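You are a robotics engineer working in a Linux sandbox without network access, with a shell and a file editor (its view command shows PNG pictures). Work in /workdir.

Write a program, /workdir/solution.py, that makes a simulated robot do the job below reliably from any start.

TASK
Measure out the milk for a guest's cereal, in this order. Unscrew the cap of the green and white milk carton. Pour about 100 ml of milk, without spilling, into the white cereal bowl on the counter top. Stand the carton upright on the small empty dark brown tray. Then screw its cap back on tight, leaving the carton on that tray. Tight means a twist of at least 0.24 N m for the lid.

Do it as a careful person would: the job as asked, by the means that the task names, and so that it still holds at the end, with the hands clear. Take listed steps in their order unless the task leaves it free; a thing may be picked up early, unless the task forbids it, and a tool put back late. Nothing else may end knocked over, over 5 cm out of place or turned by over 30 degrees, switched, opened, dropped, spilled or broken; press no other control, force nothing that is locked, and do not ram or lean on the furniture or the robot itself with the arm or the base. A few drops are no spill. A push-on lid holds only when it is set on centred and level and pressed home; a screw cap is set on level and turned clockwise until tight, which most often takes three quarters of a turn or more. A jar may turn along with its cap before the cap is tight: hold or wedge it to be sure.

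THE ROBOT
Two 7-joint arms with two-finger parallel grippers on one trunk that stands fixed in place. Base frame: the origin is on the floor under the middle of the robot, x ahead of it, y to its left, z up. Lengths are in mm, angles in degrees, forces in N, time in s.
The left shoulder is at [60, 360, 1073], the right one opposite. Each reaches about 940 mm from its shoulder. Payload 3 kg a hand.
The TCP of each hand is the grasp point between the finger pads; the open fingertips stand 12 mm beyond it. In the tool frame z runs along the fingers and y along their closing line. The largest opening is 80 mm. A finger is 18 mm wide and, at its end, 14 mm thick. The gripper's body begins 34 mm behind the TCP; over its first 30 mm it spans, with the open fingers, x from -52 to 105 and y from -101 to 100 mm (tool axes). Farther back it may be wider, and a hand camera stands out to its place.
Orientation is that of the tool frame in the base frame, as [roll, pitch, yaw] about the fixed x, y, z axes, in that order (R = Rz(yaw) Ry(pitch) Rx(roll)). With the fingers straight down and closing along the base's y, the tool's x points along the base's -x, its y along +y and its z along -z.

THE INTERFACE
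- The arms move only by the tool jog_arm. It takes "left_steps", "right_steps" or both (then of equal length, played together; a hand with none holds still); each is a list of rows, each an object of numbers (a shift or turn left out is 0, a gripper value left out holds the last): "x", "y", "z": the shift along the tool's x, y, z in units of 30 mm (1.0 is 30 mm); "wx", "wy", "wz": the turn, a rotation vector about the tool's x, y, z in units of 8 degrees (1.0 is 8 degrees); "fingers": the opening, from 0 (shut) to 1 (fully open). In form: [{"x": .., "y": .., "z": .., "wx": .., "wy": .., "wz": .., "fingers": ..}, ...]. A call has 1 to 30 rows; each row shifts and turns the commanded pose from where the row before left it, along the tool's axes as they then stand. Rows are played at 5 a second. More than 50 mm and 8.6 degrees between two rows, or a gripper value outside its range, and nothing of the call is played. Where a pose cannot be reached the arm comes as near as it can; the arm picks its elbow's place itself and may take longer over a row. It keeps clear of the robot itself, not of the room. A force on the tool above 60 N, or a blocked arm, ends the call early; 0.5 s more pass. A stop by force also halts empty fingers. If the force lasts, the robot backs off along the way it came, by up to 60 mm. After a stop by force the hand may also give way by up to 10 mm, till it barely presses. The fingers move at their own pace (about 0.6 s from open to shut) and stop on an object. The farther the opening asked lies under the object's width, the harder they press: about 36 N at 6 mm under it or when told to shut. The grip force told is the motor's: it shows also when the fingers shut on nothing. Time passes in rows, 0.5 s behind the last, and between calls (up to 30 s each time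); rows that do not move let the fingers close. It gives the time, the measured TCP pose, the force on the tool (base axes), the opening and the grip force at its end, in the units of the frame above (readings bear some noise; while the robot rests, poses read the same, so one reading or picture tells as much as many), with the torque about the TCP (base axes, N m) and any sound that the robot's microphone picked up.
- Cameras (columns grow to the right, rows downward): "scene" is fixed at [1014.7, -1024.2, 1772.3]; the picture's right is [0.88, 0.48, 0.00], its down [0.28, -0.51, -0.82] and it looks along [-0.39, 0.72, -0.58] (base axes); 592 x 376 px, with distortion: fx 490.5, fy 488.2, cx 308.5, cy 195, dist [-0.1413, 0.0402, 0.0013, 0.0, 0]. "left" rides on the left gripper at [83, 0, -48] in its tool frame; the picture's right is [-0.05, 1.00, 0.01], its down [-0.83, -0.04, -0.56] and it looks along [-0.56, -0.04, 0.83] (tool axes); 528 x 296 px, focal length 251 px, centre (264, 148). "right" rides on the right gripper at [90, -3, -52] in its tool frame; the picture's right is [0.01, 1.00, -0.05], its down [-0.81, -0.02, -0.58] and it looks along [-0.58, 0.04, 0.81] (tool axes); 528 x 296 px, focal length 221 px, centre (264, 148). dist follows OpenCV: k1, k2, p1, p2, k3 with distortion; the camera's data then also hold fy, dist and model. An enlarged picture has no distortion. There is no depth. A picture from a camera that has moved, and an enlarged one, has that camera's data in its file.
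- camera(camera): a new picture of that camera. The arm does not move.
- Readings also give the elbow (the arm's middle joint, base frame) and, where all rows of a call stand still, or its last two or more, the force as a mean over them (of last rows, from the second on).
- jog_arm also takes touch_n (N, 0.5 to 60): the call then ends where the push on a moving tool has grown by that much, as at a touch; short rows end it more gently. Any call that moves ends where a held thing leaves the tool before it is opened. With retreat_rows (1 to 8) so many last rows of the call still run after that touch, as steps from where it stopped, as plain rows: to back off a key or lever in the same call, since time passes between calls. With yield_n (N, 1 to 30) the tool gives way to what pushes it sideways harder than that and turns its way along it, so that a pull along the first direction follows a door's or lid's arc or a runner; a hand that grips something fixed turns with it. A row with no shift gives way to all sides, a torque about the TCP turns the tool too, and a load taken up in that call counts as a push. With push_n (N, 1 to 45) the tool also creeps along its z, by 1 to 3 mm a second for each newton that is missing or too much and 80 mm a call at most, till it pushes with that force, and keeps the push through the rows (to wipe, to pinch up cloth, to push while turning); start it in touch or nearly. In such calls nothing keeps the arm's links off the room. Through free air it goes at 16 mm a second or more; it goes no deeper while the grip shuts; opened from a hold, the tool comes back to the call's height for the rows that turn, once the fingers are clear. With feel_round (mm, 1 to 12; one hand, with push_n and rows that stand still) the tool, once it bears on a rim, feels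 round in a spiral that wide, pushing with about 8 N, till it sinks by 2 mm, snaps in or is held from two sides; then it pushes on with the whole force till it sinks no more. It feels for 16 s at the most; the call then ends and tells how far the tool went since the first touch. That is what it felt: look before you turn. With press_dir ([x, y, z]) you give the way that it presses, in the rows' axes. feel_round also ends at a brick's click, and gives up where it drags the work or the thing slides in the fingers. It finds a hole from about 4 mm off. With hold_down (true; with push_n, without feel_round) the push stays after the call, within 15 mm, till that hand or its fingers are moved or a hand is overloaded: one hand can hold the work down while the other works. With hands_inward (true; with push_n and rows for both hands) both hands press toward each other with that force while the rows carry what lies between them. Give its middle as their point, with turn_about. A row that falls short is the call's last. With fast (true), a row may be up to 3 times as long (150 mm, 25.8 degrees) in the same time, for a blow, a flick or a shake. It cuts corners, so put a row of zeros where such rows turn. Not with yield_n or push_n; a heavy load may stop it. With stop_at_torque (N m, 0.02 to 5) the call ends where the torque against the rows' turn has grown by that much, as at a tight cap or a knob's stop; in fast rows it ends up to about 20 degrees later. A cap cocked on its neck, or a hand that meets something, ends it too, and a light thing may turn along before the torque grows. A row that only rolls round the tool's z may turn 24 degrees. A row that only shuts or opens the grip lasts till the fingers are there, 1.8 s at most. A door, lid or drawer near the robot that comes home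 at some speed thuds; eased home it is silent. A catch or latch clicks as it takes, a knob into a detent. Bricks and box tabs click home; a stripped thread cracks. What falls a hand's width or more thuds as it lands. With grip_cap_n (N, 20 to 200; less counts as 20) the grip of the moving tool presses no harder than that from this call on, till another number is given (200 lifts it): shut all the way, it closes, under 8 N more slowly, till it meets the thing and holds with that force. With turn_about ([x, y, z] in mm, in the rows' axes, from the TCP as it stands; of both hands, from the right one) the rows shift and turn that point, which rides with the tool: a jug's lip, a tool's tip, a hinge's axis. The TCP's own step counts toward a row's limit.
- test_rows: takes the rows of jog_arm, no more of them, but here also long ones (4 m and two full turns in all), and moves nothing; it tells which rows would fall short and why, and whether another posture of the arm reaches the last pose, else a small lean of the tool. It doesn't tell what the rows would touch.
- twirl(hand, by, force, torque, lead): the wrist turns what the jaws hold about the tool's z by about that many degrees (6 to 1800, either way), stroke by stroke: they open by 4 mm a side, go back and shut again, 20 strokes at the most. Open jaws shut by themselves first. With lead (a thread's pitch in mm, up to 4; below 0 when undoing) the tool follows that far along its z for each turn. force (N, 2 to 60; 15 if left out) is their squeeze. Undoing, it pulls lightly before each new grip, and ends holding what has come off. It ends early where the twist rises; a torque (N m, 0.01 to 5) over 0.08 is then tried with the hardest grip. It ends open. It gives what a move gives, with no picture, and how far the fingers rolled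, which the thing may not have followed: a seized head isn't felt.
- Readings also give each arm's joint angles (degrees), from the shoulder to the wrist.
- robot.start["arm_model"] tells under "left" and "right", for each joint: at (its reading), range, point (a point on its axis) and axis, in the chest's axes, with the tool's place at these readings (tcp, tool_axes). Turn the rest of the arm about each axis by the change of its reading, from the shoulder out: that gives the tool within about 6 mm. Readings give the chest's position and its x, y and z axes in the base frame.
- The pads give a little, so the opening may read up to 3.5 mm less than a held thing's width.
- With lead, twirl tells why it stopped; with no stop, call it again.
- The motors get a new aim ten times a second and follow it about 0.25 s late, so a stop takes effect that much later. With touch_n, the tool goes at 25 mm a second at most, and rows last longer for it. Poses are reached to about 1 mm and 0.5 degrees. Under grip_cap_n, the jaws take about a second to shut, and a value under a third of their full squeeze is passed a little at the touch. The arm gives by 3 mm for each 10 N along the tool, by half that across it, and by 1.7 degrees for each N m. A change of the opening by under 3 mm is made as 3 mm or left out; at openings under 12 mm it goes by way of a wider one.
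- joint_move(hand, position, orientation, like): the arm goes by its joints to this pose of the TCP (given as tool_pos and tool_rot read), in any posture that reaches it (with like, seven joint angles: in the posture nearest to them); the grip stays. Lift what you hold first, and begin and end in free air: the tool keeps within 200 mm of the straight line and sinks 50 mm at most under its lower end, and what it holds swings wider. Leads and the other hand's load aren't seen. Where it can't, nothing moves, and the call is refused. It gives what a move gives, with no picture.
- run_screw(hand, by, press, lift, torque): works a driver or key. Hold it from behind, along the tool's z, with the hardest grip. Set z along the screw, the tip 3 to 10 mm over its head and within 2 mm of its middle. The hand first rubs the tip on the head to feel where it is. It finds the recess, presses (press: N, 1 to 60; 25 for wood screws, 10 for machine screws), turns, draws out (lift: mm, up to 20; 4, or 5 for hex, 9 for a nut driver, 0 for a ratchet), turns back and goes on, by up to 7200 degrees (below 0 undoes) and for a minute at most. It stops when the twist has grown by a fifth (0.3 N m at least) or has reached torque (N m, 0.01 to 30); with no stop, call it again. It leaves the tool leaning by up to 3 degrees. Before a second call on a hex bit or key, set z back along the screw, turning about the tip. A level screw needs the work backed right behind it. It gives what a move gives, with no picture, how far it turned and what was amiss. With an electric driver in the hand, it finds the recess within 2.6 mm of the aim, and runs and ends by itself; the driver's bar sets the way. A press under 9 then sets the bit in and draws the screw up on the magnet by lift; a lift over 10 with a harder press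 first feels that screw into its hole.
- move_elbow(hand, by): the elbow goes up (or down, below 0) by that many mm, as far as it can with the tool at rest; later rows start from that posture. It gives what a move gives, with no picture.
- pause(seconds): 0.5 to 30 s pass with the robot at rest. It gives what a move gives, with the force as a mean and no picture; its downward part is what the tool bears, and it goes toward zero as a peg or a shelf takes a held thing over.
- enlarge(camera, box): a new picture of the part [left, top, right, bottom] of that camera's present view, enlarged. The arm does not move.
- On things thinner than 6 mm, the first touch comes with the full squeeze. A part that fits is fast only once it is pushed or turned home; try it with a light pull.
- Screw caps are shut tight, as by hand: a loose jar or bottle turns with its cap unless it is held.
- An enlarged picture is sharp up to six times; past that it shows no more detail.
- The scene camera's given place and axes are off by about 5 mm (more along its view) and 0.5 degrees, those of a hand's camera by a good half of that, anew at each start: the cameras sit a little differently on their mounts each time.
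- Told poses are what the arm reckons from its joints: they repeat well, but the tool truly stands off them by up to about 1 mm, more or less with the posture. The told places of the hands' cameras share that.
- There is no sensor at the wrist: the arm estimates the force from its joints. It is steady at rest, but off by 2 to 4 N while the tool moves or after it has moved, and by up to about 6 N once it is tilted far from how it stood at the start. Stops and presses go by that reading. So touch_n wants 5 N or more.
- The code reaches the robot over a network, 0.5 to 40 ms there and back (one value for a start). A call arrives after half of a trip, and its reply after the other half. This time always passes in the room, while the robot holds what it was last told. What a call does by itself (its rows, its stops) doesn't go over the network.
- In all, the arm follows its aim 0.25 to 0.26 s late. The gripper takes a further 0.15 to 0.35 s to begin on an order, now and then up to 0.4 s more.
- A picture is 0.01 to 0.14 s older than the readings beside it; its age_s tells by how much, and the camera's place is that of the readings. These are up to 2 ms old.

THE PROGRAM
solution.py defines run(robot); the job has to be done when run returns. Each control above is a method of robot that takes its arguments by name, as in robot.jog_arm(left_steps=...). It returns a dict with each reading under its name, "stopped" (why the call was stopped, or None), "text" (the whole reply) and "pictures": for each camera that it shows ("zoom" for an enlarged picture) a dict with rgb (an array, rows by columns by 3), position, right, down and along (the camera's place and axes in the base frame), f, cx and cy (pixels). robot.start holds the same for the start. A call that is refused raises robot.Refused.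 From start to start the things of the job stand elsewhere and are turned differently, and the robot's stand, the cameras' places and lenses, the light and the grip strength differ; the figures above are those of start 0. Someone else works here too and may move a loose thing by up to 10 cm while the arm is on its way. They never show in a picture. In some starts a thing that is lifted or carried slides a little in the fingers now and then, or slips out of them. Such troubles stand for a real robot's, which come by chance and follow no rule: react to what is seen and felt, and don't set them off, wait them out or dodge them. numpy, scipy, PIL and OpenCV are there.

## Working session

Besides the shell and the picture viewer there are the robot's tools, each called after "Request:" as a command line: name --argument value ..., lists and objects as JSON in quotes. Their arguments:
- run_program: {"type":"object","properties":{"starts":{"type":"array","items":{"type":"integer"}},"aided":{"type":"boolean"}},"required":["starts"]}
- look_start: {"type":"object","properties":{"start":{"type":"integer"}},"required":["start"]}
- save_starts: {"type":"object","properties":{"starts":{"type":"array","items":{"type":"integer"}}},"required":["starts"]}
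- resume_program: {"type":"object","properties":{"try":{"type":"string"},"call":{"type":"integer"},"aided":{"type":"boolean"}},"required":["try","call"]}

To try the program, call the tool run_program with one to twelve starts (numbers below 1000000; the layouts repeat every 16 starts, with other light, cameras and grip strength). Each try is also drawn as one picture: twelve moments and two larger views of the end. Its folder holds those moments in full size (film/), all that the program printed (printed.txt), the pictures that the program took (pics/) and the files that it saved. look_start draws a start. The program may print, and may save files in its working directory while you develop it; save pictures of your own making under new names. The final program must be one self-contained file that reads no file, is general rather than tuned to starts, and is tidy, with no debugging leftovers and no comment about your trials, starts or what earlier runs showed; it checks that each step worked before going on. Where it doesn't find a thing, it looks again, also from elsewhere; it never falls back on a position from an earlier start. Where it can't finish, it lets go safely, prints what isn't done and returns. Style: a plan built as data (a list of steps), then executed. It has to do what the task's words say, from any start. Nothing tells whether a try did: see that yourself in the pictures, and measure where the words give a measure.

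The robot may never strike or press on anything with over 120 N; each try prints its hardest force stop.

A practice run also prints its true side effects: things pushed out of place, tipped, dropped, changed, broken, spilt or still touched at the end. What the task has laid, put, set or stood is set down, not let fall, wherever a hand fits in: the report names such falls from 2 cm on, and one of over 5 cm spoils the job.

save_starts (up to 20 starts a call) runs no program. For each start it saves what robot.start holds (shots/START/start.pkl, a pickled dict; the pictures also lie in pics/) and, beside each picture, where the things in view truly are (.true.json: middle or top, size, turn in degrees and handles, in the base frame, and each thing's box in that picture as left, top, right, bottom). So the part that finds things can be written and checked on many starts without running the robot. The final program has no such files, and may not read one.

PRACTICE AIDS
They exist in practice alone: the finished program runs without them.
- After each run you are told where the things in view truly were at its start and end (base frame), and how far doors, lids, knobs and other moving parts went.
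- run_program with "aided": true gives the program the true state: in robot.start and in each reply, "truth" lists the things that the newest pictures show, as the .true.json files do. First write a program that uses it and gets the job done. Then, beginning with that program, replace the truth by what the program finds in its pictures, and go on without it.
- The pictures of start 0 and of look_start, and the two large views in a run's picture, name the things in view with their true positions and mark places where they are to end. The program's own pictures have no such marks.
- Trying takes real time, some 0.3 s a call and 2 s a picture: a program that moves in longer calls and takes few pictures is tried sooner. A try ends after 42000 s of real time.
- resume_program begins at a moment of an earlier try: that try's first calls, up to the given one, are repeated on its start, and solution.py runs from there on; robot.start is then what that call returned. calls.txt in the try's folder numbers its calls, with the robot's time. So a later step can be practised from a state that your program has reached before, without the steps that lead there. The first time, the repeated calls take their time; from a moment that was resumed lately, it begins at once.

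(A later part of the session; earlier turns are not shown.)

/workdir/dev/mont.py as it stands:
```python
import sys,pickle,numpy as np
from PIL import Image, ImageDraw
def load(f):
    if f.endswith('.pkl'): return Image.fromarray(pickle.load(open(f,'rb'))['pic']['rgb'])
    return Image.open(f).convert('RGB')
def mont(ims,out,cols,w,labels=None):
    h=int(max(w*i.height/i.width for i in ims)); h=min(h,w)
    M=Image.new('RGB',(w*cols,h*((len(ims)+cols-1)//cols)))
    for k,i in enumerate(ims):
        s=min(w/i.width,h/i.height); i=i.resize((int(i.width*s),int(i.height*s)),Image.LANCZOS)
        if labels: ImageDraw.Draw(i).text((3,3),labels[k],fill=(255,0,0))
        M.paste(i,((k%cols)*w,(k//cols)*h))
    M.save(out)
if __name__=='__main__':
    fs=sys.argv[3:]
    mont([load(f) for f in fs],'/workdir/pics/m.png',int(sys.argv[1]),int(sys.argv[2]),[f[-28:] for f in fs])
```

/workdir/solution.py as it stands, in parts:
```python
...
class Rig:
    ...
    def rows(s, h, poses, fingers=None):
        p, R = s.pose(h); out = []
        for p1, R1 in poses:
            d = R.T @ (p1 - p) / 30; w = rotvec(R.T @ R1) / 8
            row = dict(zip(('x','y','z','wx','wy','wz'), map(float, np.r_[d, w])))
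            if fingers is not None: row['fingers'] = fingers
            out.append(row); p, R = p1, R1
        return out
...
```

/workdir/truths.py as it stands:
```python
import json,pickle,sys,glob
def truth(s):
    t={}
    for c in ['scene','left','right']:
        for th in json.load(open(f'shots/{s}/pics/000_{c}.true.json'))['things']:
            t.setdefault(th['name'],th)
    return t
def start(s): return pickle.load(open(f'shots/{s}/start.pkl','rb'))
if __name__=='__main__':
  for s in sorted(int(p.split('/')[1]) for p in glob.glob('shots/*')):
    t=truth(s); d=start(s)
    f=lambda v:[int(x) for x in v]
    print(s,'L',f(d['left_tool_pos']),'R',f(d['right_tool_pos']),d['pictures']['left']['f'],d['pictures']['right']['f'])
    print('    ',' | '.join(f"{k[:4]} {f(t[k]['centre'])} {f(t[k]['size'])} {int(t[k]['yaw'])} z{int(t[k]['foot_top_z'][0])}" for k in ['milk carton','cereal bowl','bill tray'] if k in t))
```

View /workdir/pics/m.png

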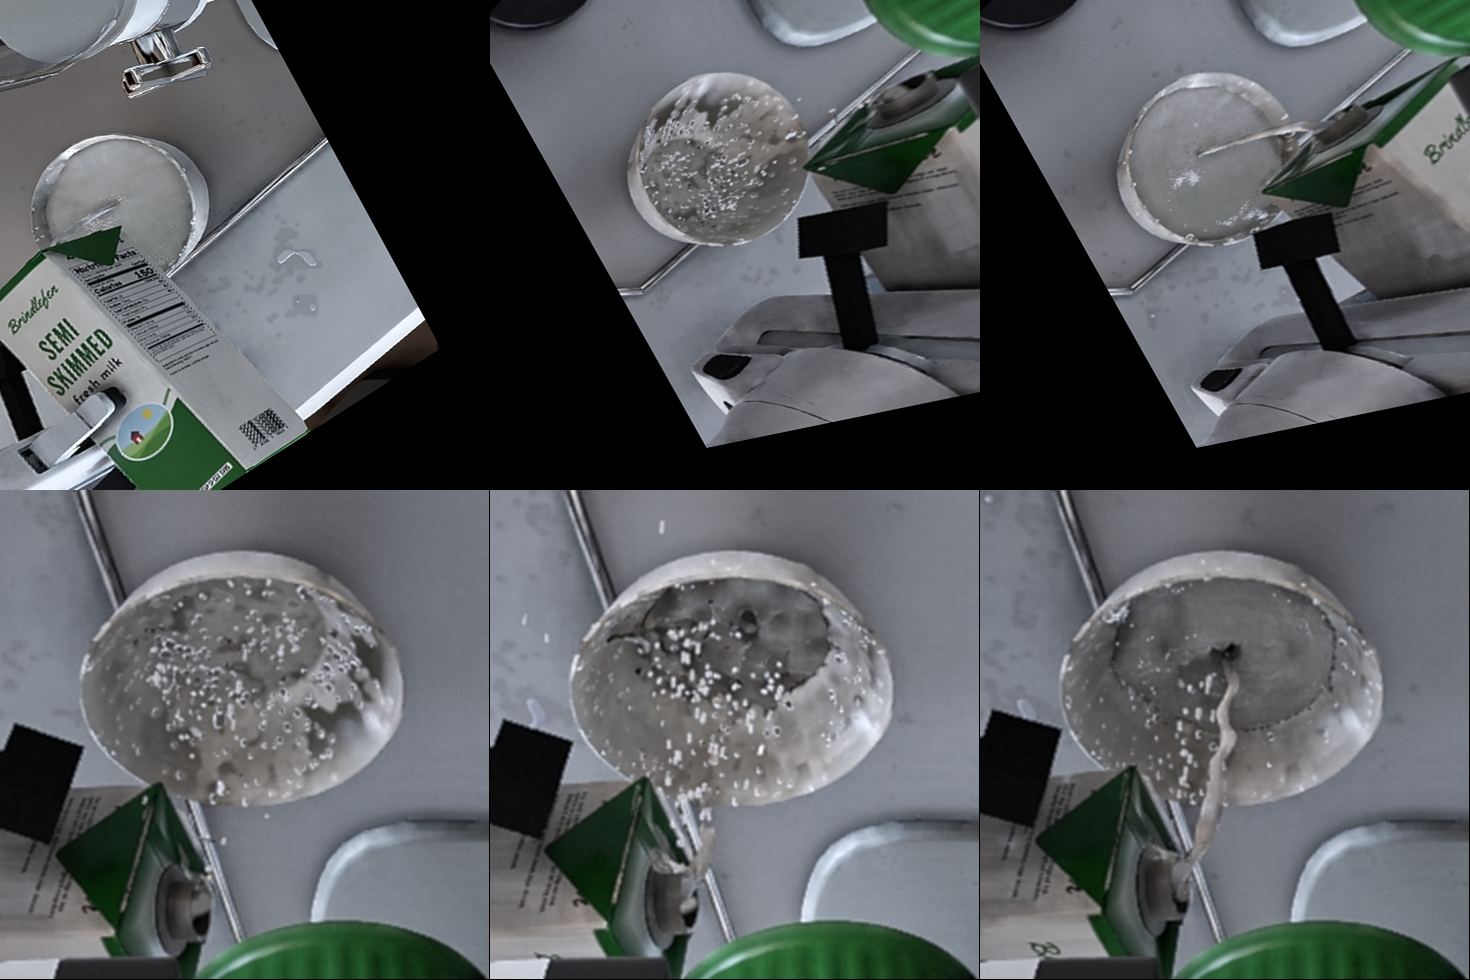

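```bash
cd /workdir
cd dev && cat > a_geom.py <<'E'
import math
from collections import namedtuple

import cv2
import numpy as np
from scipy import ndimage, optimize
from scipy.spatial.transform import Rotation

# --------------------------------------------------------------------------
# Shapes (mm). Every place and height is measured anew; these give the forms.
# --------------------------------------------------------------------------

CARTON_HALF = 34.5          # half the carton's width
SHOULDER_HEIGHT = 215.0     # upper edge of its side walls, over its foot
COLLAR_HEIGHT = 221.0
NECK_HEIGHT = 233.0
CAP_TOP = 236.0
COLLAR_RADIUS = 16.0
NECK_RADIUS = 10.8
CAP_RADIUS = 13.5
CAP_HEIGHT = 11.0
BOWL_RADIUS = 66.0
BOWL_HEIGHT = 55.0
TRAY_HALF = np.array([85.0, 55.0])
TRAY_HEIGHT = 12.0

UP = np.array([0.0, 0.0, 1.0])

Carton = namedtuple("Carton", "foot yaw")       # middle of its underside
Bowl = namedtuple("Bowl", "rim radius")         # middle of its rim
Tray = namedtuple("Tray", "middle yaw")         # at the height of its rim


class Failure(Exception):
    """A step could not be done."""


# --------------------------------------------------------------------------
# Geometry. A pose is a pair: position and rotation matrix.
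# --------------------------------------------------------------------------

def unit(vector):
    return np.asarray(vector, float) / np.linalg.norm(vector)


def heading(yaw):
    return np.array([math.cos(math.radians(yaw)), math.sin(math.radians(yaw)), 0.0])


def bearing(vector):
    return math.degrees(math.atan2(vector[1], vector[0]))


def wrap(angle, period=360.0):
    return (angle + period / 2) % period - period / 2


def level_distance(a, b):
    return np.linalg.norm((np.asarray(a) - b)[..., :2], axis=-1)


def at_height(point, z):
    return np.array([point[0], point[1], z], float)


def turn(axis, angle):
    x, y, z = axis
    c, s = math.cos(math.radians(angle)), math.sin(math.radians(angle))
    k = 1.0 - c
    return np.array([[c + x * x * k, x * y * k - z * s, x * z * k + y * s],
                     [x * y * k + z * s, c + y * y * k, y * z * k - x * s],
                     [x * z * k - y * s, y * z * k + x * s, c + z * z * k]])


def rotation_vector(rot):
    return Rotation.from_matrix(rot).as_rotvec(degrees=True)


def fingers_down(yaw):
    """Tool pointing down, its camera looking along the heading yaw."""
    return turn(UP, yaw) @ np.diag([-1.0, 1.0, -1.0])


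def fingers_level(yaw):
    """Tool pointing along the heading yaw, its camera on top."""
    return np.column_stack([UP, heading(yaw - 90), heading(yaw)])


def between(start, end, step, step_angle, eased=False):
    """Poses on the straight way from start (left out) to end."""
    shift, spin = end[0] - start[0], rotation_vector(end[1] @ start[1].T)
    length = max(np.linalg.norm(shift) / step, np.linalg.norm(spin) / step_angle)
    count = max(1, math.ceil(length * (math.pi / 2 if eased else 1.0)))
    parts = np.arange(1, count + 1) / count
    if eased:
        parts = (1 - np.cos(np.pi * parts)) / 2
    return [(start[0] + part * shift,
             Rotation.from_rotvec(part * spin, degrees=True).as_matrix() @ start[1]) for part in parts]


def circle(centre, radius, count=36):
    angles = np.arange(count) * 2 * np.pi / count
    return centre + radius * np.column_stack([np.cos(angles), np.sin(angles), 0 * angles])


E
cat > c_arm.py <<'E'
# --------------------------------------------------------------------------
# The arms
# --------------------------------------------------------------------------

# Balls (x, y, z, radius) round the gripper, its camera and the wrist, in tool axes.
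HAND_BALLS = np.array([[0, y, -64, 32] for y in (-74, -37, 0, 37, 74)] + [
    [88, 0, -56, 22], [55, 0, -90, 12], [0, 0, -122, 48], [-55, 0, -125, 32],
    [0, 0, -185, 48], [0, 0, -235, 48], [0, -45, -8, 18], [0, 45, -8, 18]], float)
STRAIGHT_ELBOW = 27.0       # reading of the elbow joint at the arm's longest reach


class ArmModel:
    """Kinematics of one arm and the room that it takes."""

    def __init__(self, start, name):
        model = start["arm_model"][name]
        chest, origin = np.array(start["chest axes"], float).T, np.array(start["chest position"], float)
        self.rest = np.array(model["at"], float)
        self.low, self.high = np.array(model["range"], float).T
        self.low[3] = STRAIGHT_ELBOW
        self.points = np.array(model["point"]) @ chest.T + origin
        self.axes = np.array([unit(chest @ axis) for axis in model["axis"]])
        self.tcp = chest @ model["tcp"] + origin
        self.rot = Rotation.from_matrix(chest @ np.array(model["tool_axes"]).T).as_matrix()
        self.shoulder = self.points[0]

    def forward(self, joints):
        """Tool position and rotation, and each joint's point and axis."""
        rot, shift = np.eye(3), np.zeros(3)
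        points, axes = np.empty((7, 3)), np.empty((7, 3))
        for i in range(7):
            points[i], axes[i] = rot @ self.points[i] + shift, rot @ self.axes[i]
            rot = rot @ turn(self.axes[i].tolist(), joints[i] - self.rest[i])
            shift = points[i] - rot @ self.points[i]
        return rot @ self.tcp + shift, rot @ self.rot, points, axes

    def solve(self, pose, joints, rounds=12):
        """The posture near joints that gives the pose, or None."""
        for _ in range(rounds):
            pos, rot, points, axes = self.forward(joints)
            error = np.r_[(pose[0] - pos) / 300, np.radians(rotation_vector(pose[1] @ rot.T))]
            if np.abs(error).max() < 4e-3:
                return joints
            jacobian = np.vstack([np.cross(axes, pos - points).T / 300, axes.T])
            step = np.degrees(jacobian.T @ np.linalg.solve(jacobian @ jacobian.T + 1e-3 * np.eye(6), error))
            joints = np.clip(joints + step * min(1.0, 25 / np.abs(step).max()), self.low, self.high)
        return None

    def track(self, joints, poses):
        """The postures met on straight moves through the poses, or None."""
        here, postures = self.forward(joints)[:2], []
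        for pose in poses:
            for via in between(here, pose, 60, 15):
                joints = self.solve(via, joints)
                if joints is None:
                    return None
                postures.append(joints)
            here = pose
        return postures

    def slack(self, joints):
        """Degrees to the nearest joint limit."""
        return np.minimum(joints - self.low, self.high - joints).min()

    def balls(self, joints):
        pos, rot, points, axes = self.forward(joints)
        shoulder, elbow, wrist = points[0], points[3], points[4]
        back = axes[4] * np.sign(axes[4] @ (elbow - wrist))
        links = [(wrist, 55), (wrist + 75 * axes[5], 55), (wrist + 85 * axes[5] + 90 * back, 35),
                 (wrist + 70 * axes[5] + 170 * back, 35), (wrist + 240 * back, 60), (wrist + 320 * back, 60),
                 (elbow + 50 * axes[3], 60), (elbow - 50 * axes[3], 60),
                 (0.3 * shoulder + 0.7 * points[2], 62), (0.6 * shoulder + 0.4 * points[2], 62)]
        return np.vstack([hand_balls((pos, rot)), [np.r_[centre, radius] for centre, radius in links]])


def hand_balls(pose):
    return np.column_stack([HAND_BALLS[:, :3] @ pose[1].T + pose[0], HAND_BALLS[:, 3]])


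def ball_gap(some, others):
    distances = np.linalg.norm(some[:, None, :3] - others[None, :, :3], axis=2)
    return (distances - some[:, None, 3] - others[None, :, 3]).min()


class Link:
    """Passes calls to the robot and keeps its newest readings."""

    def __init__(self, robot):
        self.robot = robot
        self.readings = dict(robot.start)

    def call(self, control, **arguments):
        try:
            reply = getattr(self.robot, control)(**arguments)
        except self.robot.Refused as refusal:
            raise Failure(f"{control} was refused: {refusal}") from refusal
        self.readings.update(reply)
        return reply

    @property
    def time(self):
        return self.readings["time"]


class Arm:
    """One arm with its gripper and camera."""

    def __init__(self, link, name):
        self.link, self.name = link, name
        self.model = ArmModel(link.readings, name)
        self.side = np.sign(self.model.shoulder[1])
        self.lens = Picture(link.readings["pictures"][name]).seen_from(self.pose)
        self.lens_error = np.zeros(3)

    def reading(self, what):
        return np.array(self.link.readings[f"{self.name}_{what}"], float)

    @property
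    def pose(self):
        return self.reading("tool_pos"), Rotation.from_euler("xyz", self.reading("tool_rot"), True).as_matrix()

    @property
    def joints(self):
        return self.reading("joint angles")

    @property
    def gap(self):
        return float(self.reading("finger_gap"))

    def jog(self, rows, **options):
        """Plays rows; gives the reason if they were stopped."""
        for first in range(0, len(rows), 30):
            reply = self.link.call("jog_arm", **{f"{self.name}_steps": rows[first:first + 30]}, **options)
            if reply["stopped"]:
                return reply["stopped"]
        return None

    def follow(self, poses, **options):
        """Moves through the poses, one row each; gives the reason if stopped."""
        rows, (pos, rot) = [], self.pose
        for next_pos, next_rot in poses:
            numbers = np.r_[rot.T @ (next_pos - pos) / 30, rotation_vector(rot.T @ next_rot) / 8]
            rows.append(dict(zip(("x", "y", "z", "wx", "wy", "wz"), numbers.tolist())))
            pos, rot = next_pos, next_rot
        return self.jog(rows, **options)

    def is_at(self, pose, tolerance=6.0):
        pos, rot = self.pose
        return np.linalg.norm(pose[0] - pos) < tolerance and np.linalg.norm(rotation_vector(pose[1] @ rot.T)) < 3

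    def go(self, *poses, step=45.0, step_angle=8.0, eased=False):
        """Straight moves through free air, which have to arrive."""
        way = [self.pose]
        for pose in poses:
            way += between(way[-1], pose, step, step_angle, eased)
        stopped = self.follow(way[1:])
        if not self.is_at(way[-1]):
            raise Failure(f"the {self.name} hand did not arrive ({stopped or 'out of reach'})")

    def shift(self, by, **pace):
        pos, rot = self.pose
        self.go((pos + by, rot), **pace)

    def feel(self, pose, force, step=4.0):
        """Moves slowly toward the pose; tells whether something was touched."""
        return bool(self.follow(between(self.pose, pose, step, 3.0), touch_n=force))

    def swing(self, pose, joints):
        """Goes to the pose by the joints, ending in a posture like the given one."""
        pitch = math.asin(np.clip(-pose[1][2, 0], -1, 1))
        yaw = math.atan2(pose[1][1, 0], pose[1][0, 0])
        rest = Rotation.from_euler("yz", [pitch, yaw]).as_matrix().T @ pose[1]
        angles = np.degrees([math.atan2(rest[2, 1], rest[1, 1]), pitch, yaw])
        self.link.call("joint_move", hand=self.name, position=pose[0].tolist(),
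                       orientation=angles.tolist(), like=joints.tolist())
        if not self.is_at(pose):
            raise Failure(f"the {self.name} arm did not get into its posture")

    def set_gap(self, width):
        self.jog([{"fingers": width / 80}, {}, {}])

    def load(self, seconds=1.0):
        """What the resting hand bears (N), with the offset left by its last move."""
        self.link.call("pause", seconds=seconds)
        return -self.reading("ft_force")[2]

    def corrected(self, data):
        picture = Picture(data)
        picture.position = picture.position + self.pose[1] @ self.lens_error
        return picture

    def picture(self):
        return self.corrected(self.link.call("camera", camera=self.name)["pictures"][self.name])

    def close_up(self, point, reach):
        """An enlarged picture of all within reach (mm) of the point."""
        pos, rot = self.pose
        box = self.lens.box_round(rot.T @ (point - pos) - self.lens_error, reach)
        return self.corrected(self.link.call("enlarge", camera=self.name, box=box)["pictures"]["zoom"])

    def looking(self, eye, target, raised=8.0):
        """The pose with the camera at eye and the target so many degrees over the picture's middle."""
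        along = unit(target - eye)
        right = unit(np.cross(UP, along))
        along = turn(right, -raised) @ along
        rot = Rotation.from_matrix(np.column_stack([right, np.cross(along, right), along]) @ self.lens.axes)
        return eye - rot.apply(self.lens.position), rot.as_matrix()


E
cat > b_pic.py <<'E'
# --------------------------------------------------------------------------
# Seeing
# --------------------------------------------------------------------------

class Picture:
    """A hand camera's picture with the camera's place."""

    def __init__(self, data):
        self.rgb = np.asarray(data["rgb"], np.float32)
        self.position = np.array(data["position"], float)
        self.axes = np.array([data["right"], data["down"], data["along"]], float)
        self.focal = np.array([data["f"], data.get("fy", data["f"])], float)
        self.centre = np.array([data["cx"], data["cy"]], float) - 0.5
        self.size = np.array(self.rgb.shape[1::-1])

    def seen_from(self, pose):
        """The same picture with its camera given in the axes of the pose."""
        other = copy.copy(self)
        other.position, other.axes = pose[1].T @ (self.position - pose[0]), self.axes @ pose[1]
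        return other

    def pixels(self, points):
        local = (np.asarray(points, float) - self.position) @ self.axes.T
        return self.centre + self.focal * local[..., :2] / np.maximum(local[..., 2:], 1.0)

    def on_level(self, pixels, z):
        """Where the rays through the pixels meet the level z."""
        slopes = (np.asarray(pixels, float) - self.centre) / self.focal
        rays = slopes @ self.axes[:2] + self.axes[2]
        return self.position + rays * (z - self.position[2]) / np.minimum(rays[..., 2:], -1e-3)

    def shows(self, points, border=0):
        pixels = self.pixels(points)
        return np.all((pixels >= border) & (pixels <= self.size - 1 - border), axis=-1)

    def scale_at(self, point):
        """Pixels per mm at the point."""
        return self.focal[0] / max((point - self.position) @ self.axes[2], 1.0)

    def box_round(self, point, reach):
        half = self.size / 2 * np.clip(2 * reach * self.scale_at(point) / self.size[1], 1 / 6, 1)
        middle = np.clip(self.pixels(point), half, self.size - half)
        return [int(round(edge)) for edge in np.r_[middle - half, middle + half]]

    def sample(self, layer, points):
        pixels = self.pixels(points)
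        return ndimage.map_coordinates(layer, [pixels[..., 1], pixels[..., 0]], order=1, mode="nearest")


E
sed -i '1i import copy' a_geom.py
cat > d_plan.py <<'E'
# --------------------------------------------------------------------------
# Choosing poses
# --------------------------------------------------------------------------

GRIP_HEIGHT = 122.0         # the carton is held this far over its foot ...
GRIP_SHORT = 6.0            # ... and this far short of its middle, clear of the palm
STAND_OFF = 75.0            # where the approach to it begins
SWING_HEIGHT = 400.0        # over the counter; postures are changed up there
CAP_GRIP = 234.0            # TCP over the carton's foot when the cap is held
HOVER = 45.0                # over that, where the cap or neck is looked at
POUR_HEIGHT = 118.0         # TCP over the counter with the gripper on its side
LIP_SHORT = 12.0            # the lip stays this far short of the bowl's middle
EASY = 25.0                 # slack (degrees) and clearance (mm) that count as ample

Grip = namedtuple("Grip", "ease yaw posture holding")
Pour = namedtuple("Pour", "ease yaw side way holding")
Stand = namedtuple("Stand", "ease yaw way")


def grip_pose(foot, yaw, back=0.0, up=0.0):
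    return foot + (GRIP_HEIGHT + up) * UP - (GRIP_SHORT + back) * heading(yaw), fingers_level(yaw)


def carton_balls(foot, axis=UP):
    return np.array([np.r_[foot + height * axis, 48.0] for height in (40, 90, 140, 190)])


def bowl_gap(balls, bowl):
    """Least distance from the balls to the cylinder round the bowl."""
    out = np.maximum(level_distance(balls[:, :3], bowl.rim) - bowl.radius - 2, 0)
    return (np.hypot(out, np.maximum(balls[:, 2] - bowl.rim[2], 0)) - balls[:, 3]).min()


def tray_gap(point, tray):
    local = (turn(UP, -tray.yaw) @ (point - tray.middle))[:2]
    return np.linalg.norm(np.maximum(np.abs(local) - TRAY_HALF, 0))


def rate(model, joints, poses, counter, bowl, others=None):
    """How easy the moves are (least slack or clearance; 0 or less: not possible), and the last posture."""
    postures = model.track(joints, poses)
    if postures is None:
        return -1.0, joints
    ease = EASY
    for posture in postures:
        balls = model.balls(posture)
        ease = min(ease, model.slack(posture), 2 * ((balls[:, 2] - balls[:, 3]).min() - counter),
                   2 * bowl_gap(balls, bowl), EASY if others is None else ball_gap(balls, others))
    return ease, postures[-1]


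def grips(model, carton, bowl):
    """The ways to take the carton from the side, the easiest first."""
    found = []
    outward = bearing(carton.foot - model.shoulder)
    sense = np.sign(model.axes[0][2])
    for yaw in carton.yaw + 90.0 * np.arange(4):
        slant = wrap(yaw - outward)
        if abs(slant) > 125:
            continue
        for swivel in (0, 25, 50):
            twist = sense * np.sign(slant)
            seed = np.array([sense * outward - twist * swivel, 20, twist * swivel, 125, twist * 100, 75, twist * 25])
            holding = model.solve(grip_pose(carton.foot, yaw), seed, 40)
            if holding is None:
                continue
            way = [grip_pose(carton.foot, yaw), grip_pose(carton.foot, yaw, STAND_OFF),
                   grip_pose(carton.foot, yaw, STAND_OFF, SWING_HEIGHT - GRIP_HEIGHT)]
            ease, posture = rate(model, holding, way, carton.foot[2], bowl)
            if ease > 3:
                found.append(Grip(ease + 0.05 * model.slack(holding), outward + slant, posture, holding))
    return sorted(found, key=lambda grip: -grip.ease)


def pour_pose(bowl, counter, yaw, side, tilt, neck):
    """The hand's pose with the carton rolled by tilt toward its left (side 1) or right (-1).

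    neck is the middle of the neck's mouth in tool axes. The lip is over the bowl from 55 degrees on.
    """
    def rolled(angle):
        return turn(heading(yaw), -side * angle) @ fingers_level(yaw)

    toward = heading(yaw + 90 * side)
    lip = bowl.rim - (LIP_SHORT + np.interp(tilt, [0, 55], [40, 0])) * toward
    height = counter + POUR_HEIGHT + np.interp(tilt, [0, 50, 75], [30, 28, 0])
    return at_height(lip - rolled(max(tilt, 55)) @ neck, height), rolled(tilt)


def carry_way(start, end, bowl):
    """Poses that take the upright carton from start to end, round the bowl."""
    way = []
    for pos, rot in between(start, end, 20, 5):
        away = at_height(pos - bowl.rim, 0)
        lack = bowl.radius + 70 - np.linalg.norm(away)
        way.append((pos + max(lack, 0) * unit(away), rot))
    return way[:-1] + [end]


def pours(model, joints, counter, bowl, neck):
    """The ways to pour from the robot's side of the bowl, the best first."""
    found = []
    start = model.forward(joints)[:2]
    held_yaw = bearing(start[1][:, 2])
    for side in (1, -1):
        for slant in range(-60, 61, 15):
            yaw = held_yaw + wrap(bearing(bowl.rim) + slant - 90 * side - held_yaw)
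            if abs(yaw - held_yaw) > 110:
                continue
            tilts = [pour_pose(bowl, counter, yaw, side, tilt, neck) for tilt in (0, 25, 50, 75, 95)]
            way = carry_way((at_height(start[0], tilts[0][0][2]), start[1]), tilts[0], bowl)
            ease, holding = rate(model, joints, way[::-3][::-1], counter, bowl)
            if ease > 3:
                ease = min(ease, rate(model, holding, tilts[1:], counter, bowl)[0])
            if ease > 3:
                found.append(Pour(ease + 0.05 * slant * side, yaw, side, way, holding))
    return sorted(found, key=lambda pour: -pour.ease)


def cap_posture(model, foot):
    """The posture of an arm that hovers over a carton standing at foot, or None."""
    pose = foot + (CAP_GRIP + HOVER) * UP, fingers_down(bearing(foot - model.shoulder))
    postures = model.track(model.rest, [pose])
    return postures[-1] if postures and model.slack(postures[-1]) > 14 else None


def stands(model, joints, counter, bowl, tray, capper_model):
    """The ways to bring the carton over the tray that leave room for the other arm, the best first."""
    found = []
    start = model.forward(joints)[:2]
    held_yaw, foot = bearing(start[1][:, 2]), at_height(tray.middle, counter)
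    capping = cap_posture(capper_model, foot)
    if capping is None:
        return found
    for change in range(-105, 106, 15):
        yaw = held_yaw + change
        if abs(wrap(yaw - bearing(foot))) > 75:
            continue
        way = carry_way(start, grip_pose(foot, yaw, up=start[0][2] - counter - GRIP_HEIGHT), bowl)
        ease, over = rate(model, joints, way[::-3][::-1], counter, bowl)
        if ease > 3:
            leaving = [grip_pose(foot, yaw), grip_pose(foot, yaw, STAND_OFF)]
            ease = min(ease, rate(model, over, leaving, counter, bowl, capper_model.balls(capping))[0])
        if ease > 3:
            found.append(Stand(ease - 0.05 * abs(wrap(yaw - bearing(foot))), yaw, way))
    return sorted(found, key=lambda stand: -stand.ease)


E
cat > t_plan.py <<'E'
import sys,os,time; sys.path.insert(0,'/workdir'); os.chdir('/workdir')
exec(''.join(open('dev/'+f).read() for f in ('a_geom.py','b_pic.py','c_arm.py','d_plan.py')))
import truths
np.set_printoptions(precision=0,suppress=True,linewidth=200)
for s in range(16):
    t0=time.time(); d=truths.start(s); T=truths.truth(s)
    M={h:ArmModel(d,h) for h in ('left','right')}
    c=T['milk carton']; z=c['foot_top_z'][0]
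    carton=Carton(at_height(c['centre'],z),c['yaw']); bowl=Bowl(at_height(T['cereal bowl']['centre'],z+57),66); tray=Tray(at_height(T['bill tray']['centre'],z+12),T['bill tray']['yaw'])
    G=grips(M['right'],carton,bowl)
    print(s,'cap',cap_posture(M['left'],carton.foot) is not None,[(round(g.ease),round(g.yaw)) for g in G])
    seen=set()
    for g in G:
        if round(g.yaw) in seen: continue
        seen.add(round(g.yaw))
        P=pours(M['right'],g.holding,z,bowl,np.array([111,0,6.]))
        S=stands(M['right'],P[0].holding,z,bowl,tray,M['left']) if P else []
        print('    ',round(g.yaw),g.holding,[(round(p.ease),round(p.yaw),p.side) for p in P[:3]],[(round(p.ease),round(p.yaw)) for p in S[:2]],round(time.time()-t0,1))
E
python3 t_plan.py
```

```text
0 cap True [(27, -30), (27, -30), (27, -30), (25, 60), (25, 60), (24, 60)]
     -30 [  83.   17.  -43.  135. -100.   71.  -29.] [(16, -50, 1), (16, -65, 1), (15, -80, 1)] [(25, 25), (24, 10)] 0.1
     60 [ 12.   7.  -5. 143. 124.  73.  25.] [(6, 40, -1)] [(18, 85), (15, 70)] 0.2
1 cap True [(27, 88), (27, 88), (27, 88), (27, -2), (27, -2), (27, -2)]
     88 [-26.  24.  40. 125.  93.  70.  33.] [(15, 52, -1)] [(22, 82), (20, 67)] 0.1
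     -2 [  89.   15.  -48.  137. -127.   60.  -18.] [(16, -38, 1), (16, -53, 1), (15, -68, 1)] [(25, 7), (24, -8)] 0.2
2 cap True [(28, -31), (28, -31), (28, -31), (25, 59), (22, 59), (21, 59)]
     -31 [ 48.  29.   7. 109. -96.  90. -41.] [(16, -53, 1), (16, -68, 1), (15, -83, 1)] [(24, 7), (24, -8)] 0.1
     59 [-17.  21.  46. 129. 140.  52.   9.] [(14, 37, -1)] [(13, 82), (11, 67)] 0.2
3 cap True [(27, 116), (27, 116), (27, 116), (25, 26), (22, 26), (18, 26)]
     116 [21. 55. 16. 69. 81. 79. 58.] [(16, 64, -1)] [(22, 94), (22, 109)] 0.1
     26 [  83.   42.  -39.   96. -140.   37.   -7.] [(16, -11, 1), (16, -26, 1)] [(25, 34), (24, 19)] 0.2
4 cap True [(27, -26), (27, -26), (27, -26), (26, 64), (26, 64), (25, 64)]
     -26 [ 87.  21. -41. 132. -98.  70. -29.] [(16, -54, 1), (15, -69, 1), (15, -84, 1)] [(17, -9), (17, -24)] 0.1
     64 [ 18.  10.  -5. 141. 126.  73.  24.] [(7, 51, -1), (7, 36, -1), (1, 126, -1)] [(15, 66), (3, 51)] 0.2
5 cap True [(28, -68), (28, -68), (27, -68)]
     -68 [ 44.  47.   5.  82. -76. 112. -48.] [(16, -52, 1), (16, -67, 1), (15, -82, 1)] [(24, 8), (24, -7)] 0.2
6 cap True [(28, 126), (28, 126), (28, -54), (28, 126), (28, -54), (28, -54)]
     126 [ 18.  31.  -9. 107.  73. 109.  38.] [(9, 58, -1)] [(17, 73), (16, 88)] 0.1
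     -54 [ 49.  29.   9. 111. -76. 107. -37.] [(16, -32, 1), (16, -47, 1), (15, -62, 1)] [(25, 13), (24, -2)] 0.2
7 cap True [(27, 84), (27, 84), (27, 84), (19, -6), (18, -6), (17, -6), (15, -96), (14, -96), (13, -96)]
     84 [-38.  20.  41. 130.  88.  75.  34.] [(12, 32, -1)] [(15, 92), (13, 77)] 0.1
     -6 [  30.    4.    4.  147. -137.   68.  -20.] [(16, -58, 1), (16, -73, 1), (15, -88, 1)] [(25, 17), (24, 2)] 0.2
     -96 [ 67.  52. -37.  83. -39. 113. -53.] [(16, -58, 1), (15, -73, 1), (15, -88, 1)] [(25, 17), (24, 2)] 0.3
8 cap True [(28, -16), (28, -16), (27, -16)]
     -16 [  79.   31.  -40.  117. -106.   57.  -29.] [(16, -48, 1), (16, -63, 1), (15, -78, 1)] [(25, 12), (24, 27)] 0.1
9 cap False [(26, -3), (26, -3), (23, -3)]
     -3 [  67.   33.  -42.  113. -135.   45.  -10.] [(16, -50, 1), (16, -65, 1), (15, -80, 1)] [(25, 10), (24, -5)] 0.1
10 cap True [(27, 84), (27, 84), (27, 84), (25, -96), (24, -96), (23, -96), (15, -6), (14, -6), (13, -6)]
     84 [-39.  12.  45. 140.  95.  78.  30.] [(15, 50, -1)] [(22, 80), (21, 95)] 0.1
     -96 [ 75.  48. -37.  88. -36. 116. -50.] [(16, -40, 1), (16, -55, 1), (15, -70, 1)] [(25, 20), (24, 5)] 0.2
     -6 [  37.   -1.    6.  152. -128.   71.  -22.] [(16, -40, 1), (16, -55, 1), (15, -70, 1)] [(25, 20), (24, 5)] 0.3
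11 cap True [(28, 120), (28, -60), (28, 120), (28, -60), (27, 120), (27, -60)]
     120 [ 14.  45.  -6.  85.  80. 107.  48.] [(5, 35, -1)] [(18, 95), (18, 80)] 0.1
     -60 [ 46.  45.   6.  85. -80. 108. -48.] [(16, -55, 1), (16, -70, 1), (15, -85, 1)] [(25, 20), (24, 5)] 0.3
12 cap True [(28, -54), (28, -54), (28, 126), (28, 126), (28, -54), (28, 126)]
     -54 [ 47.  31.   8. 108. -79. 105. -39.] [(16, -57, 1), (16, -72, 1), (15, -87, 1)] [(25, 18), (24, 3)] 0.2
     126 [ 16.  35.  -8. 100.  74. 111.  41.] [(7, 33, -1)] [(16, 93), (15, 78)] 0.3
13 cap True [(28, 120), (28, 120), (28, -60), (28, -60), (28, -60), (28, 120)]
     120 [  9.  34.  -8. 102.  72. 112.  40.] [(13, 221, 1), (12, 26, -1), (4, 116, -1)] [(23, -34), (22, -49)] 0.1
     -60 [ 40.  28.   9. 112. -79. 104. -38.] [(16, -64, 1), (16, -79, 1), (15, -94, 1)] [(15, -49), (15, -34)] 0.3
14 cap True [(28, -68), (28, -68), (28, -68)]
     -68 [ 45.  39.   7.  93. -73. 113. -43.] [(16, -54, 1), (16, -69, 1), (15, -84, 1)] [(24, 6), (24, -9)] 0.2
15 cap True [(28, -46), (28, -46), (28, -46), (6, 44), (5, 44), (4, 44)]
     -46 [ 46.  30.   8. 111. -86.  99. -39.] [(16, -50, 1), (16, -65, 1), (15, -80, 1)] [(23, -35), (22, -20)] 0.1
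     44 [-24.  13.  50. 142. 158.  59.   1.] [(7, 55, -1), (7, 40, -1)] [(22, 70), (21, 85)] 0.2
```

```bash
cd /workdir/dev && python3 - <<'E'
s=open('d_plan.py').read()
s=s.replace('''        if abs(slant) > 125:
            continue
        for swivel in (0, 25, 50):
            twist = sense * np.sign(slant)
            seed = np.array([sense * outward - twist * swivel, 20, twist * swivel, 125, twist * 100, 75, twist * 25])
''','''        if not 15 < slant * np.sign(model.shoulder[1]) < 125:
            continue
        for swivel in (0, 25, 50):
            seed = np.array([sense * outward + swivel, 20, -swivel, 125, -100, 75, -25])
''').replace('from the side, the easiest first','from the side that faces the other arm, the easiest first')
s+='''def sight_gap(eye, points, balls):
    """Least distance from the balls to the lines of sight from the eye to the points."""
    parts = np.linspace(0, 1, 25)[:, None, None]
    along = (eye + parts * (points - eye)).reshape(-1, 3)
    return ball_gap(np.column_stack([along, np.zeros(len(along))]), balls)


def watching_pose(arm, bowl, passing, staying):
    """A pose that looks steeply into the bowl, clear of the balls passing and not blocked by those staying."""
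    found = []
    inside = circle(bowl.rim - 25 * UP, 0.8 * bowl.radius, 8)
    for slant, out, up in itertools.product(range(-60, 61, 15), (170, 220, 270, 330, 400), (280, 350)):
        eye = bowl.rim + out * heading(bearing(arm.model.shoulder - bowl.rim) + slant) + up * UP
        if level_distance(eye, 0) > level_distance(bowl.rim, 0):
            continue
        pose = arm.looking(eye, bowl.rim, 12)
        postures = arm.model.track(arm.joints, [pose])
        if postures is None or arm.model.slack(postures[-1]) < 12:
            continue
        if ball_gap(arm.model.balls(postures[-1]), passing) > 30:
            blocked = max(0.0, 5 - sight_gap(eye, inside, staying))
            found.append((min(math.degrees(math.atan2(up, out)), 60) - blocked, pose))
    return max(found, key=lambda entry: entry[0])[1] if found else None


'''
open('d_plan.py','w').write(s)
E
sed -i '1a import itertools' a_geom.py
cat > dbg.py <<'E'
import pickle, time as _time
_N=[0]; _T={}; _T0=_time.time()
_call=Link.call
def _logged(self, control, **kw):
    r=_call(self, control, **kw); _N[0]+=1
    for t in r.get('truth') or []: _T[t['name']]=t
    slim={k:v for k,v in self.readings.items() if k not in ('pictures','arm_model','text','truth')}
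    with open('log.pkl','ab') as f: pickle.dump({'n':_N[0],'control':control,'kw':kw,'r':slim,'text':r['text'],'pic':next(iter(r['pictures'].values()),None),'truth':r.get('truth'),'tag':_T.get('tag'),'wall':_time.time()-_T0}, f)
    return r
Link.call=_logged
def tag(t): _T['tag']=t
E
cat > e5.py <<'E'
def run(robot):
    np.set_printoptions(precision=1,suppress=True,linewidth=200)
    link = Link(robot); L, R = Arm(link,'left'), Arm(link,'right')
    for t in robot.start['truth']: _T[t['name']] = t
    def things():
        c=_T['milk carton']; z=c['foot_top_z'][0]; b=_T['cereal bowl']
        return Carton(at_height(c['centre'],z),c['yaw']), Bowl(at_height(b['centre'],b['foot_top_z'][1]),66), Tray(at_height(_T['bill tray']['centre'],z+12),_T['bill tray']['yaw'])
    def lid(): l=_T['lid']; c=_T['milk carton']; return l['centre'], l['yaw'], l['tilt'], c['centre'], c['yaw'], c['tilt']
    for a in sorted((L,R), key=lambda a: a.side*a.pose[0][1]):
        a.go(a.looking(np.array([380,170*a.side,1450]), np.array([650,60*a.side,880]), 5))
    for a in (L,R):
        tag('survey'); a.picture(); tag('fingers'); a.close_up(a.pose[0], 38)
    carton,bowl,tray = things(); z=carton.foot[2]; print(lid())
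    for d in (-60,60):
        tag('bowl'); R.go(R.looking(bowl.rim+230*heading(bearing(R.model.shoulder-bowl.rim)+d/3)+350*UP, bowl.rim)); R.close_up(bowl.rim,90)
    tag('carton'); L.go(L.looking(carton.foot+150*heading(bearing(L.model.shoulder-carton.foot))+410*UP, carton.foot+215*UP)); L.picture(); L.close_up(carton.foot+215*UP,60)
    carton,bowl,tray = things()
    tag('tray'); L.go(L.looking(tray.middle+[-100,100,480], tray.middle)); L.close_up(tray.middle,130); L.set_gap(44); tag('fingers'); L.close_up(L.pose[0], 28)
    g = grips(R.model,carton,bowl)[0]
    R.swing(grip_pose(carton.foot,g.yaw,STAND_OFF,SWING_HEIGHT-GRIP_HEIGHT), g.posture); print(g.posture,R.joints)
    R.go(grip_pose(carton.foot,g.yaw,STAND_OFF)); tag('pregrip'); R.picture(); L.picture()
    c2,bowl,tray = things()
    if level_distance(c2.foot,carton.foot)>3: print('MOVED',carton,c2); return
    print('touch', R.feel(grip_pose(carton.foot,g.yaw),8,5), g.holding, R.joints)
    R.picture()
    for lift in (3,3,2,2):
        R.set_gap(0); R.shift(lift*UP); a=R.load(); R.set_gap(80); b=R.load(); print('weight',round(a-b,2),a,b,R.pose[0])
        R.go(grip_pose(carton.foot,g.yaw))
    R.set_gap(0); tag('held'); R.picture(); carton=things()[0]; print('gap',R.gap,R.reading('grasp_force'))
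    out=bearing(carton.foot-L.model.shoulder)
    L.go((carton.foot+(CAP_GRIP+HOVER+30)*UP,fingers_down(out-45)))
    for d in (-45,45):
        tag('cap'); L.go((carton.foot+(CAP_GRIP+HOVER)*UP,fingers_down(out+d))); L.close_up(carton.foot+215*UP,55)
    L.go((at_height(_T['lid']['centre'],z+CAP_GRIP),L.pose[1]),step=10); tag('oncap'); L.close_up(L.pose[0],28)
    r=link.call('twirl',hand='left',by=-720,force=30,lead=-3); print(link.time, r['stopped'],r['fingers rolled'],r['strokes'],L.pose[0]-carton.foot,L.gap)
    L.shift(40*UP,step=8); tag('heldcap'); L.close_up(L.pose[0],28); tag('neck'); L.close_up(carton.foot+215*UP,55); L.picture(); print(lid())
    _,bowl,tray = things()
    neck=np.array([111,0,6.]); p=pours(R.model,R.joints,z,bowl,neck)[0]
    def body(qs): 
        return np.vstack([np.vstack([R.model.balls(q), carton_balls(R.model.forward(q)[0]+R.model.forward(q)[1]@[-122,0,6],R.model.forward(q)[1][:,0])]) for q in qs])
    qs=R.model.track(R.joints,p.way[::-3][::-1]+[pour_pose(bowl,z,p.yaw,p.side,t,neck) for t in (25,50,70)])
    w=watching_pose(L,bowl,body(qs),body(qs[-1:])); print('watch',w[0]-bowl.rim)
    L.go((L.pose[0]+50*UP-40*heading(out),L.pose[1]),w); tag('watch'); L.close_up(bowl.rim,90)
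    R.go((at_height(R.pose[0],p.way[0][0][2]),R.pose[1]),step=8); R.follow(p.way); print(p.holding,R.joints)
    R.follow([pour_pose(bowl,z,p.yaw,p.side,t,neck) for t in range(5,26,5)]); L.close_up(bowl.rim,90); tag('held'); R.picture()
    R.follow([pour_pose(bowl,z,p.yaw,p.side,t,neck) for t in range(20,-1,-5)])
    tag('tray'); L.go(L.looking(tray.middle+[-100,100,480], tray.middle)); L.close_up(tray.middle,130); L.picture()
    _,bowl,tray = things(); tray=Tray(at_height(tray.middle,z+12),tray.yaw)
    s=stands(R.model,R.joints,z,bowl,tray,L.model)[0]; R.follow(s.way); print(R.joints)
    foot=at_height(tray.middle,z); tag('held'); R.picture(); a=R.load()
    print('down',R.feel(grip_pose(foot,s.yaw,up=-4),5,1.5),R.pose[0]-foot,a,R.load())
    R.set_gap(80); print(R.load()); R.set_gap(0); R.picture(); carton=things()[0]; print(lid())
    out=bearing(carton.foot-L.model.shoulder)
    for d in (-45,45):
        tag('neck'); L.go((carton.foot+(CAP_GRIP+HOVER)*UP,fingers_down(out+d))); L.close_up(carton.foot+215*UP,55)
    tag('heldcap'); L.close_up(L.pose[0],28)
    L.go((carton.foot+(CAP_GRIP+13)*UP,L.pose[1]),step=10); L.close_up(L.pose[0],28)
    print(L.jog([{}]*10,push_n=8), L.pose[0]-carton.foot, L.reading('ft_force')); L.picture(); print(lid())
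    r=link.call('twirl',hand='left',by=720,force=30,lead=3,torque=0.45); print(link.time, r['stopped'],r['fingers rolled'],r['strokes'],L.pose[0]-carton.foot,L.gap)
    L.shift(45*UP,step=10); L.picture(); print(lid())
    R.set_gap(80); R.shift(-STAND_OFF*heading(s.yaw),step=15)
    print('wall',_time.time()-_T0, _time.strftime('%X'))
E
cat a_geom.py b_pic.py c_arm.py d_plan.py dbg.py e5.py > ../solution.py; python3 -m py_compile ../solution.py
```

```text
(no output)
```

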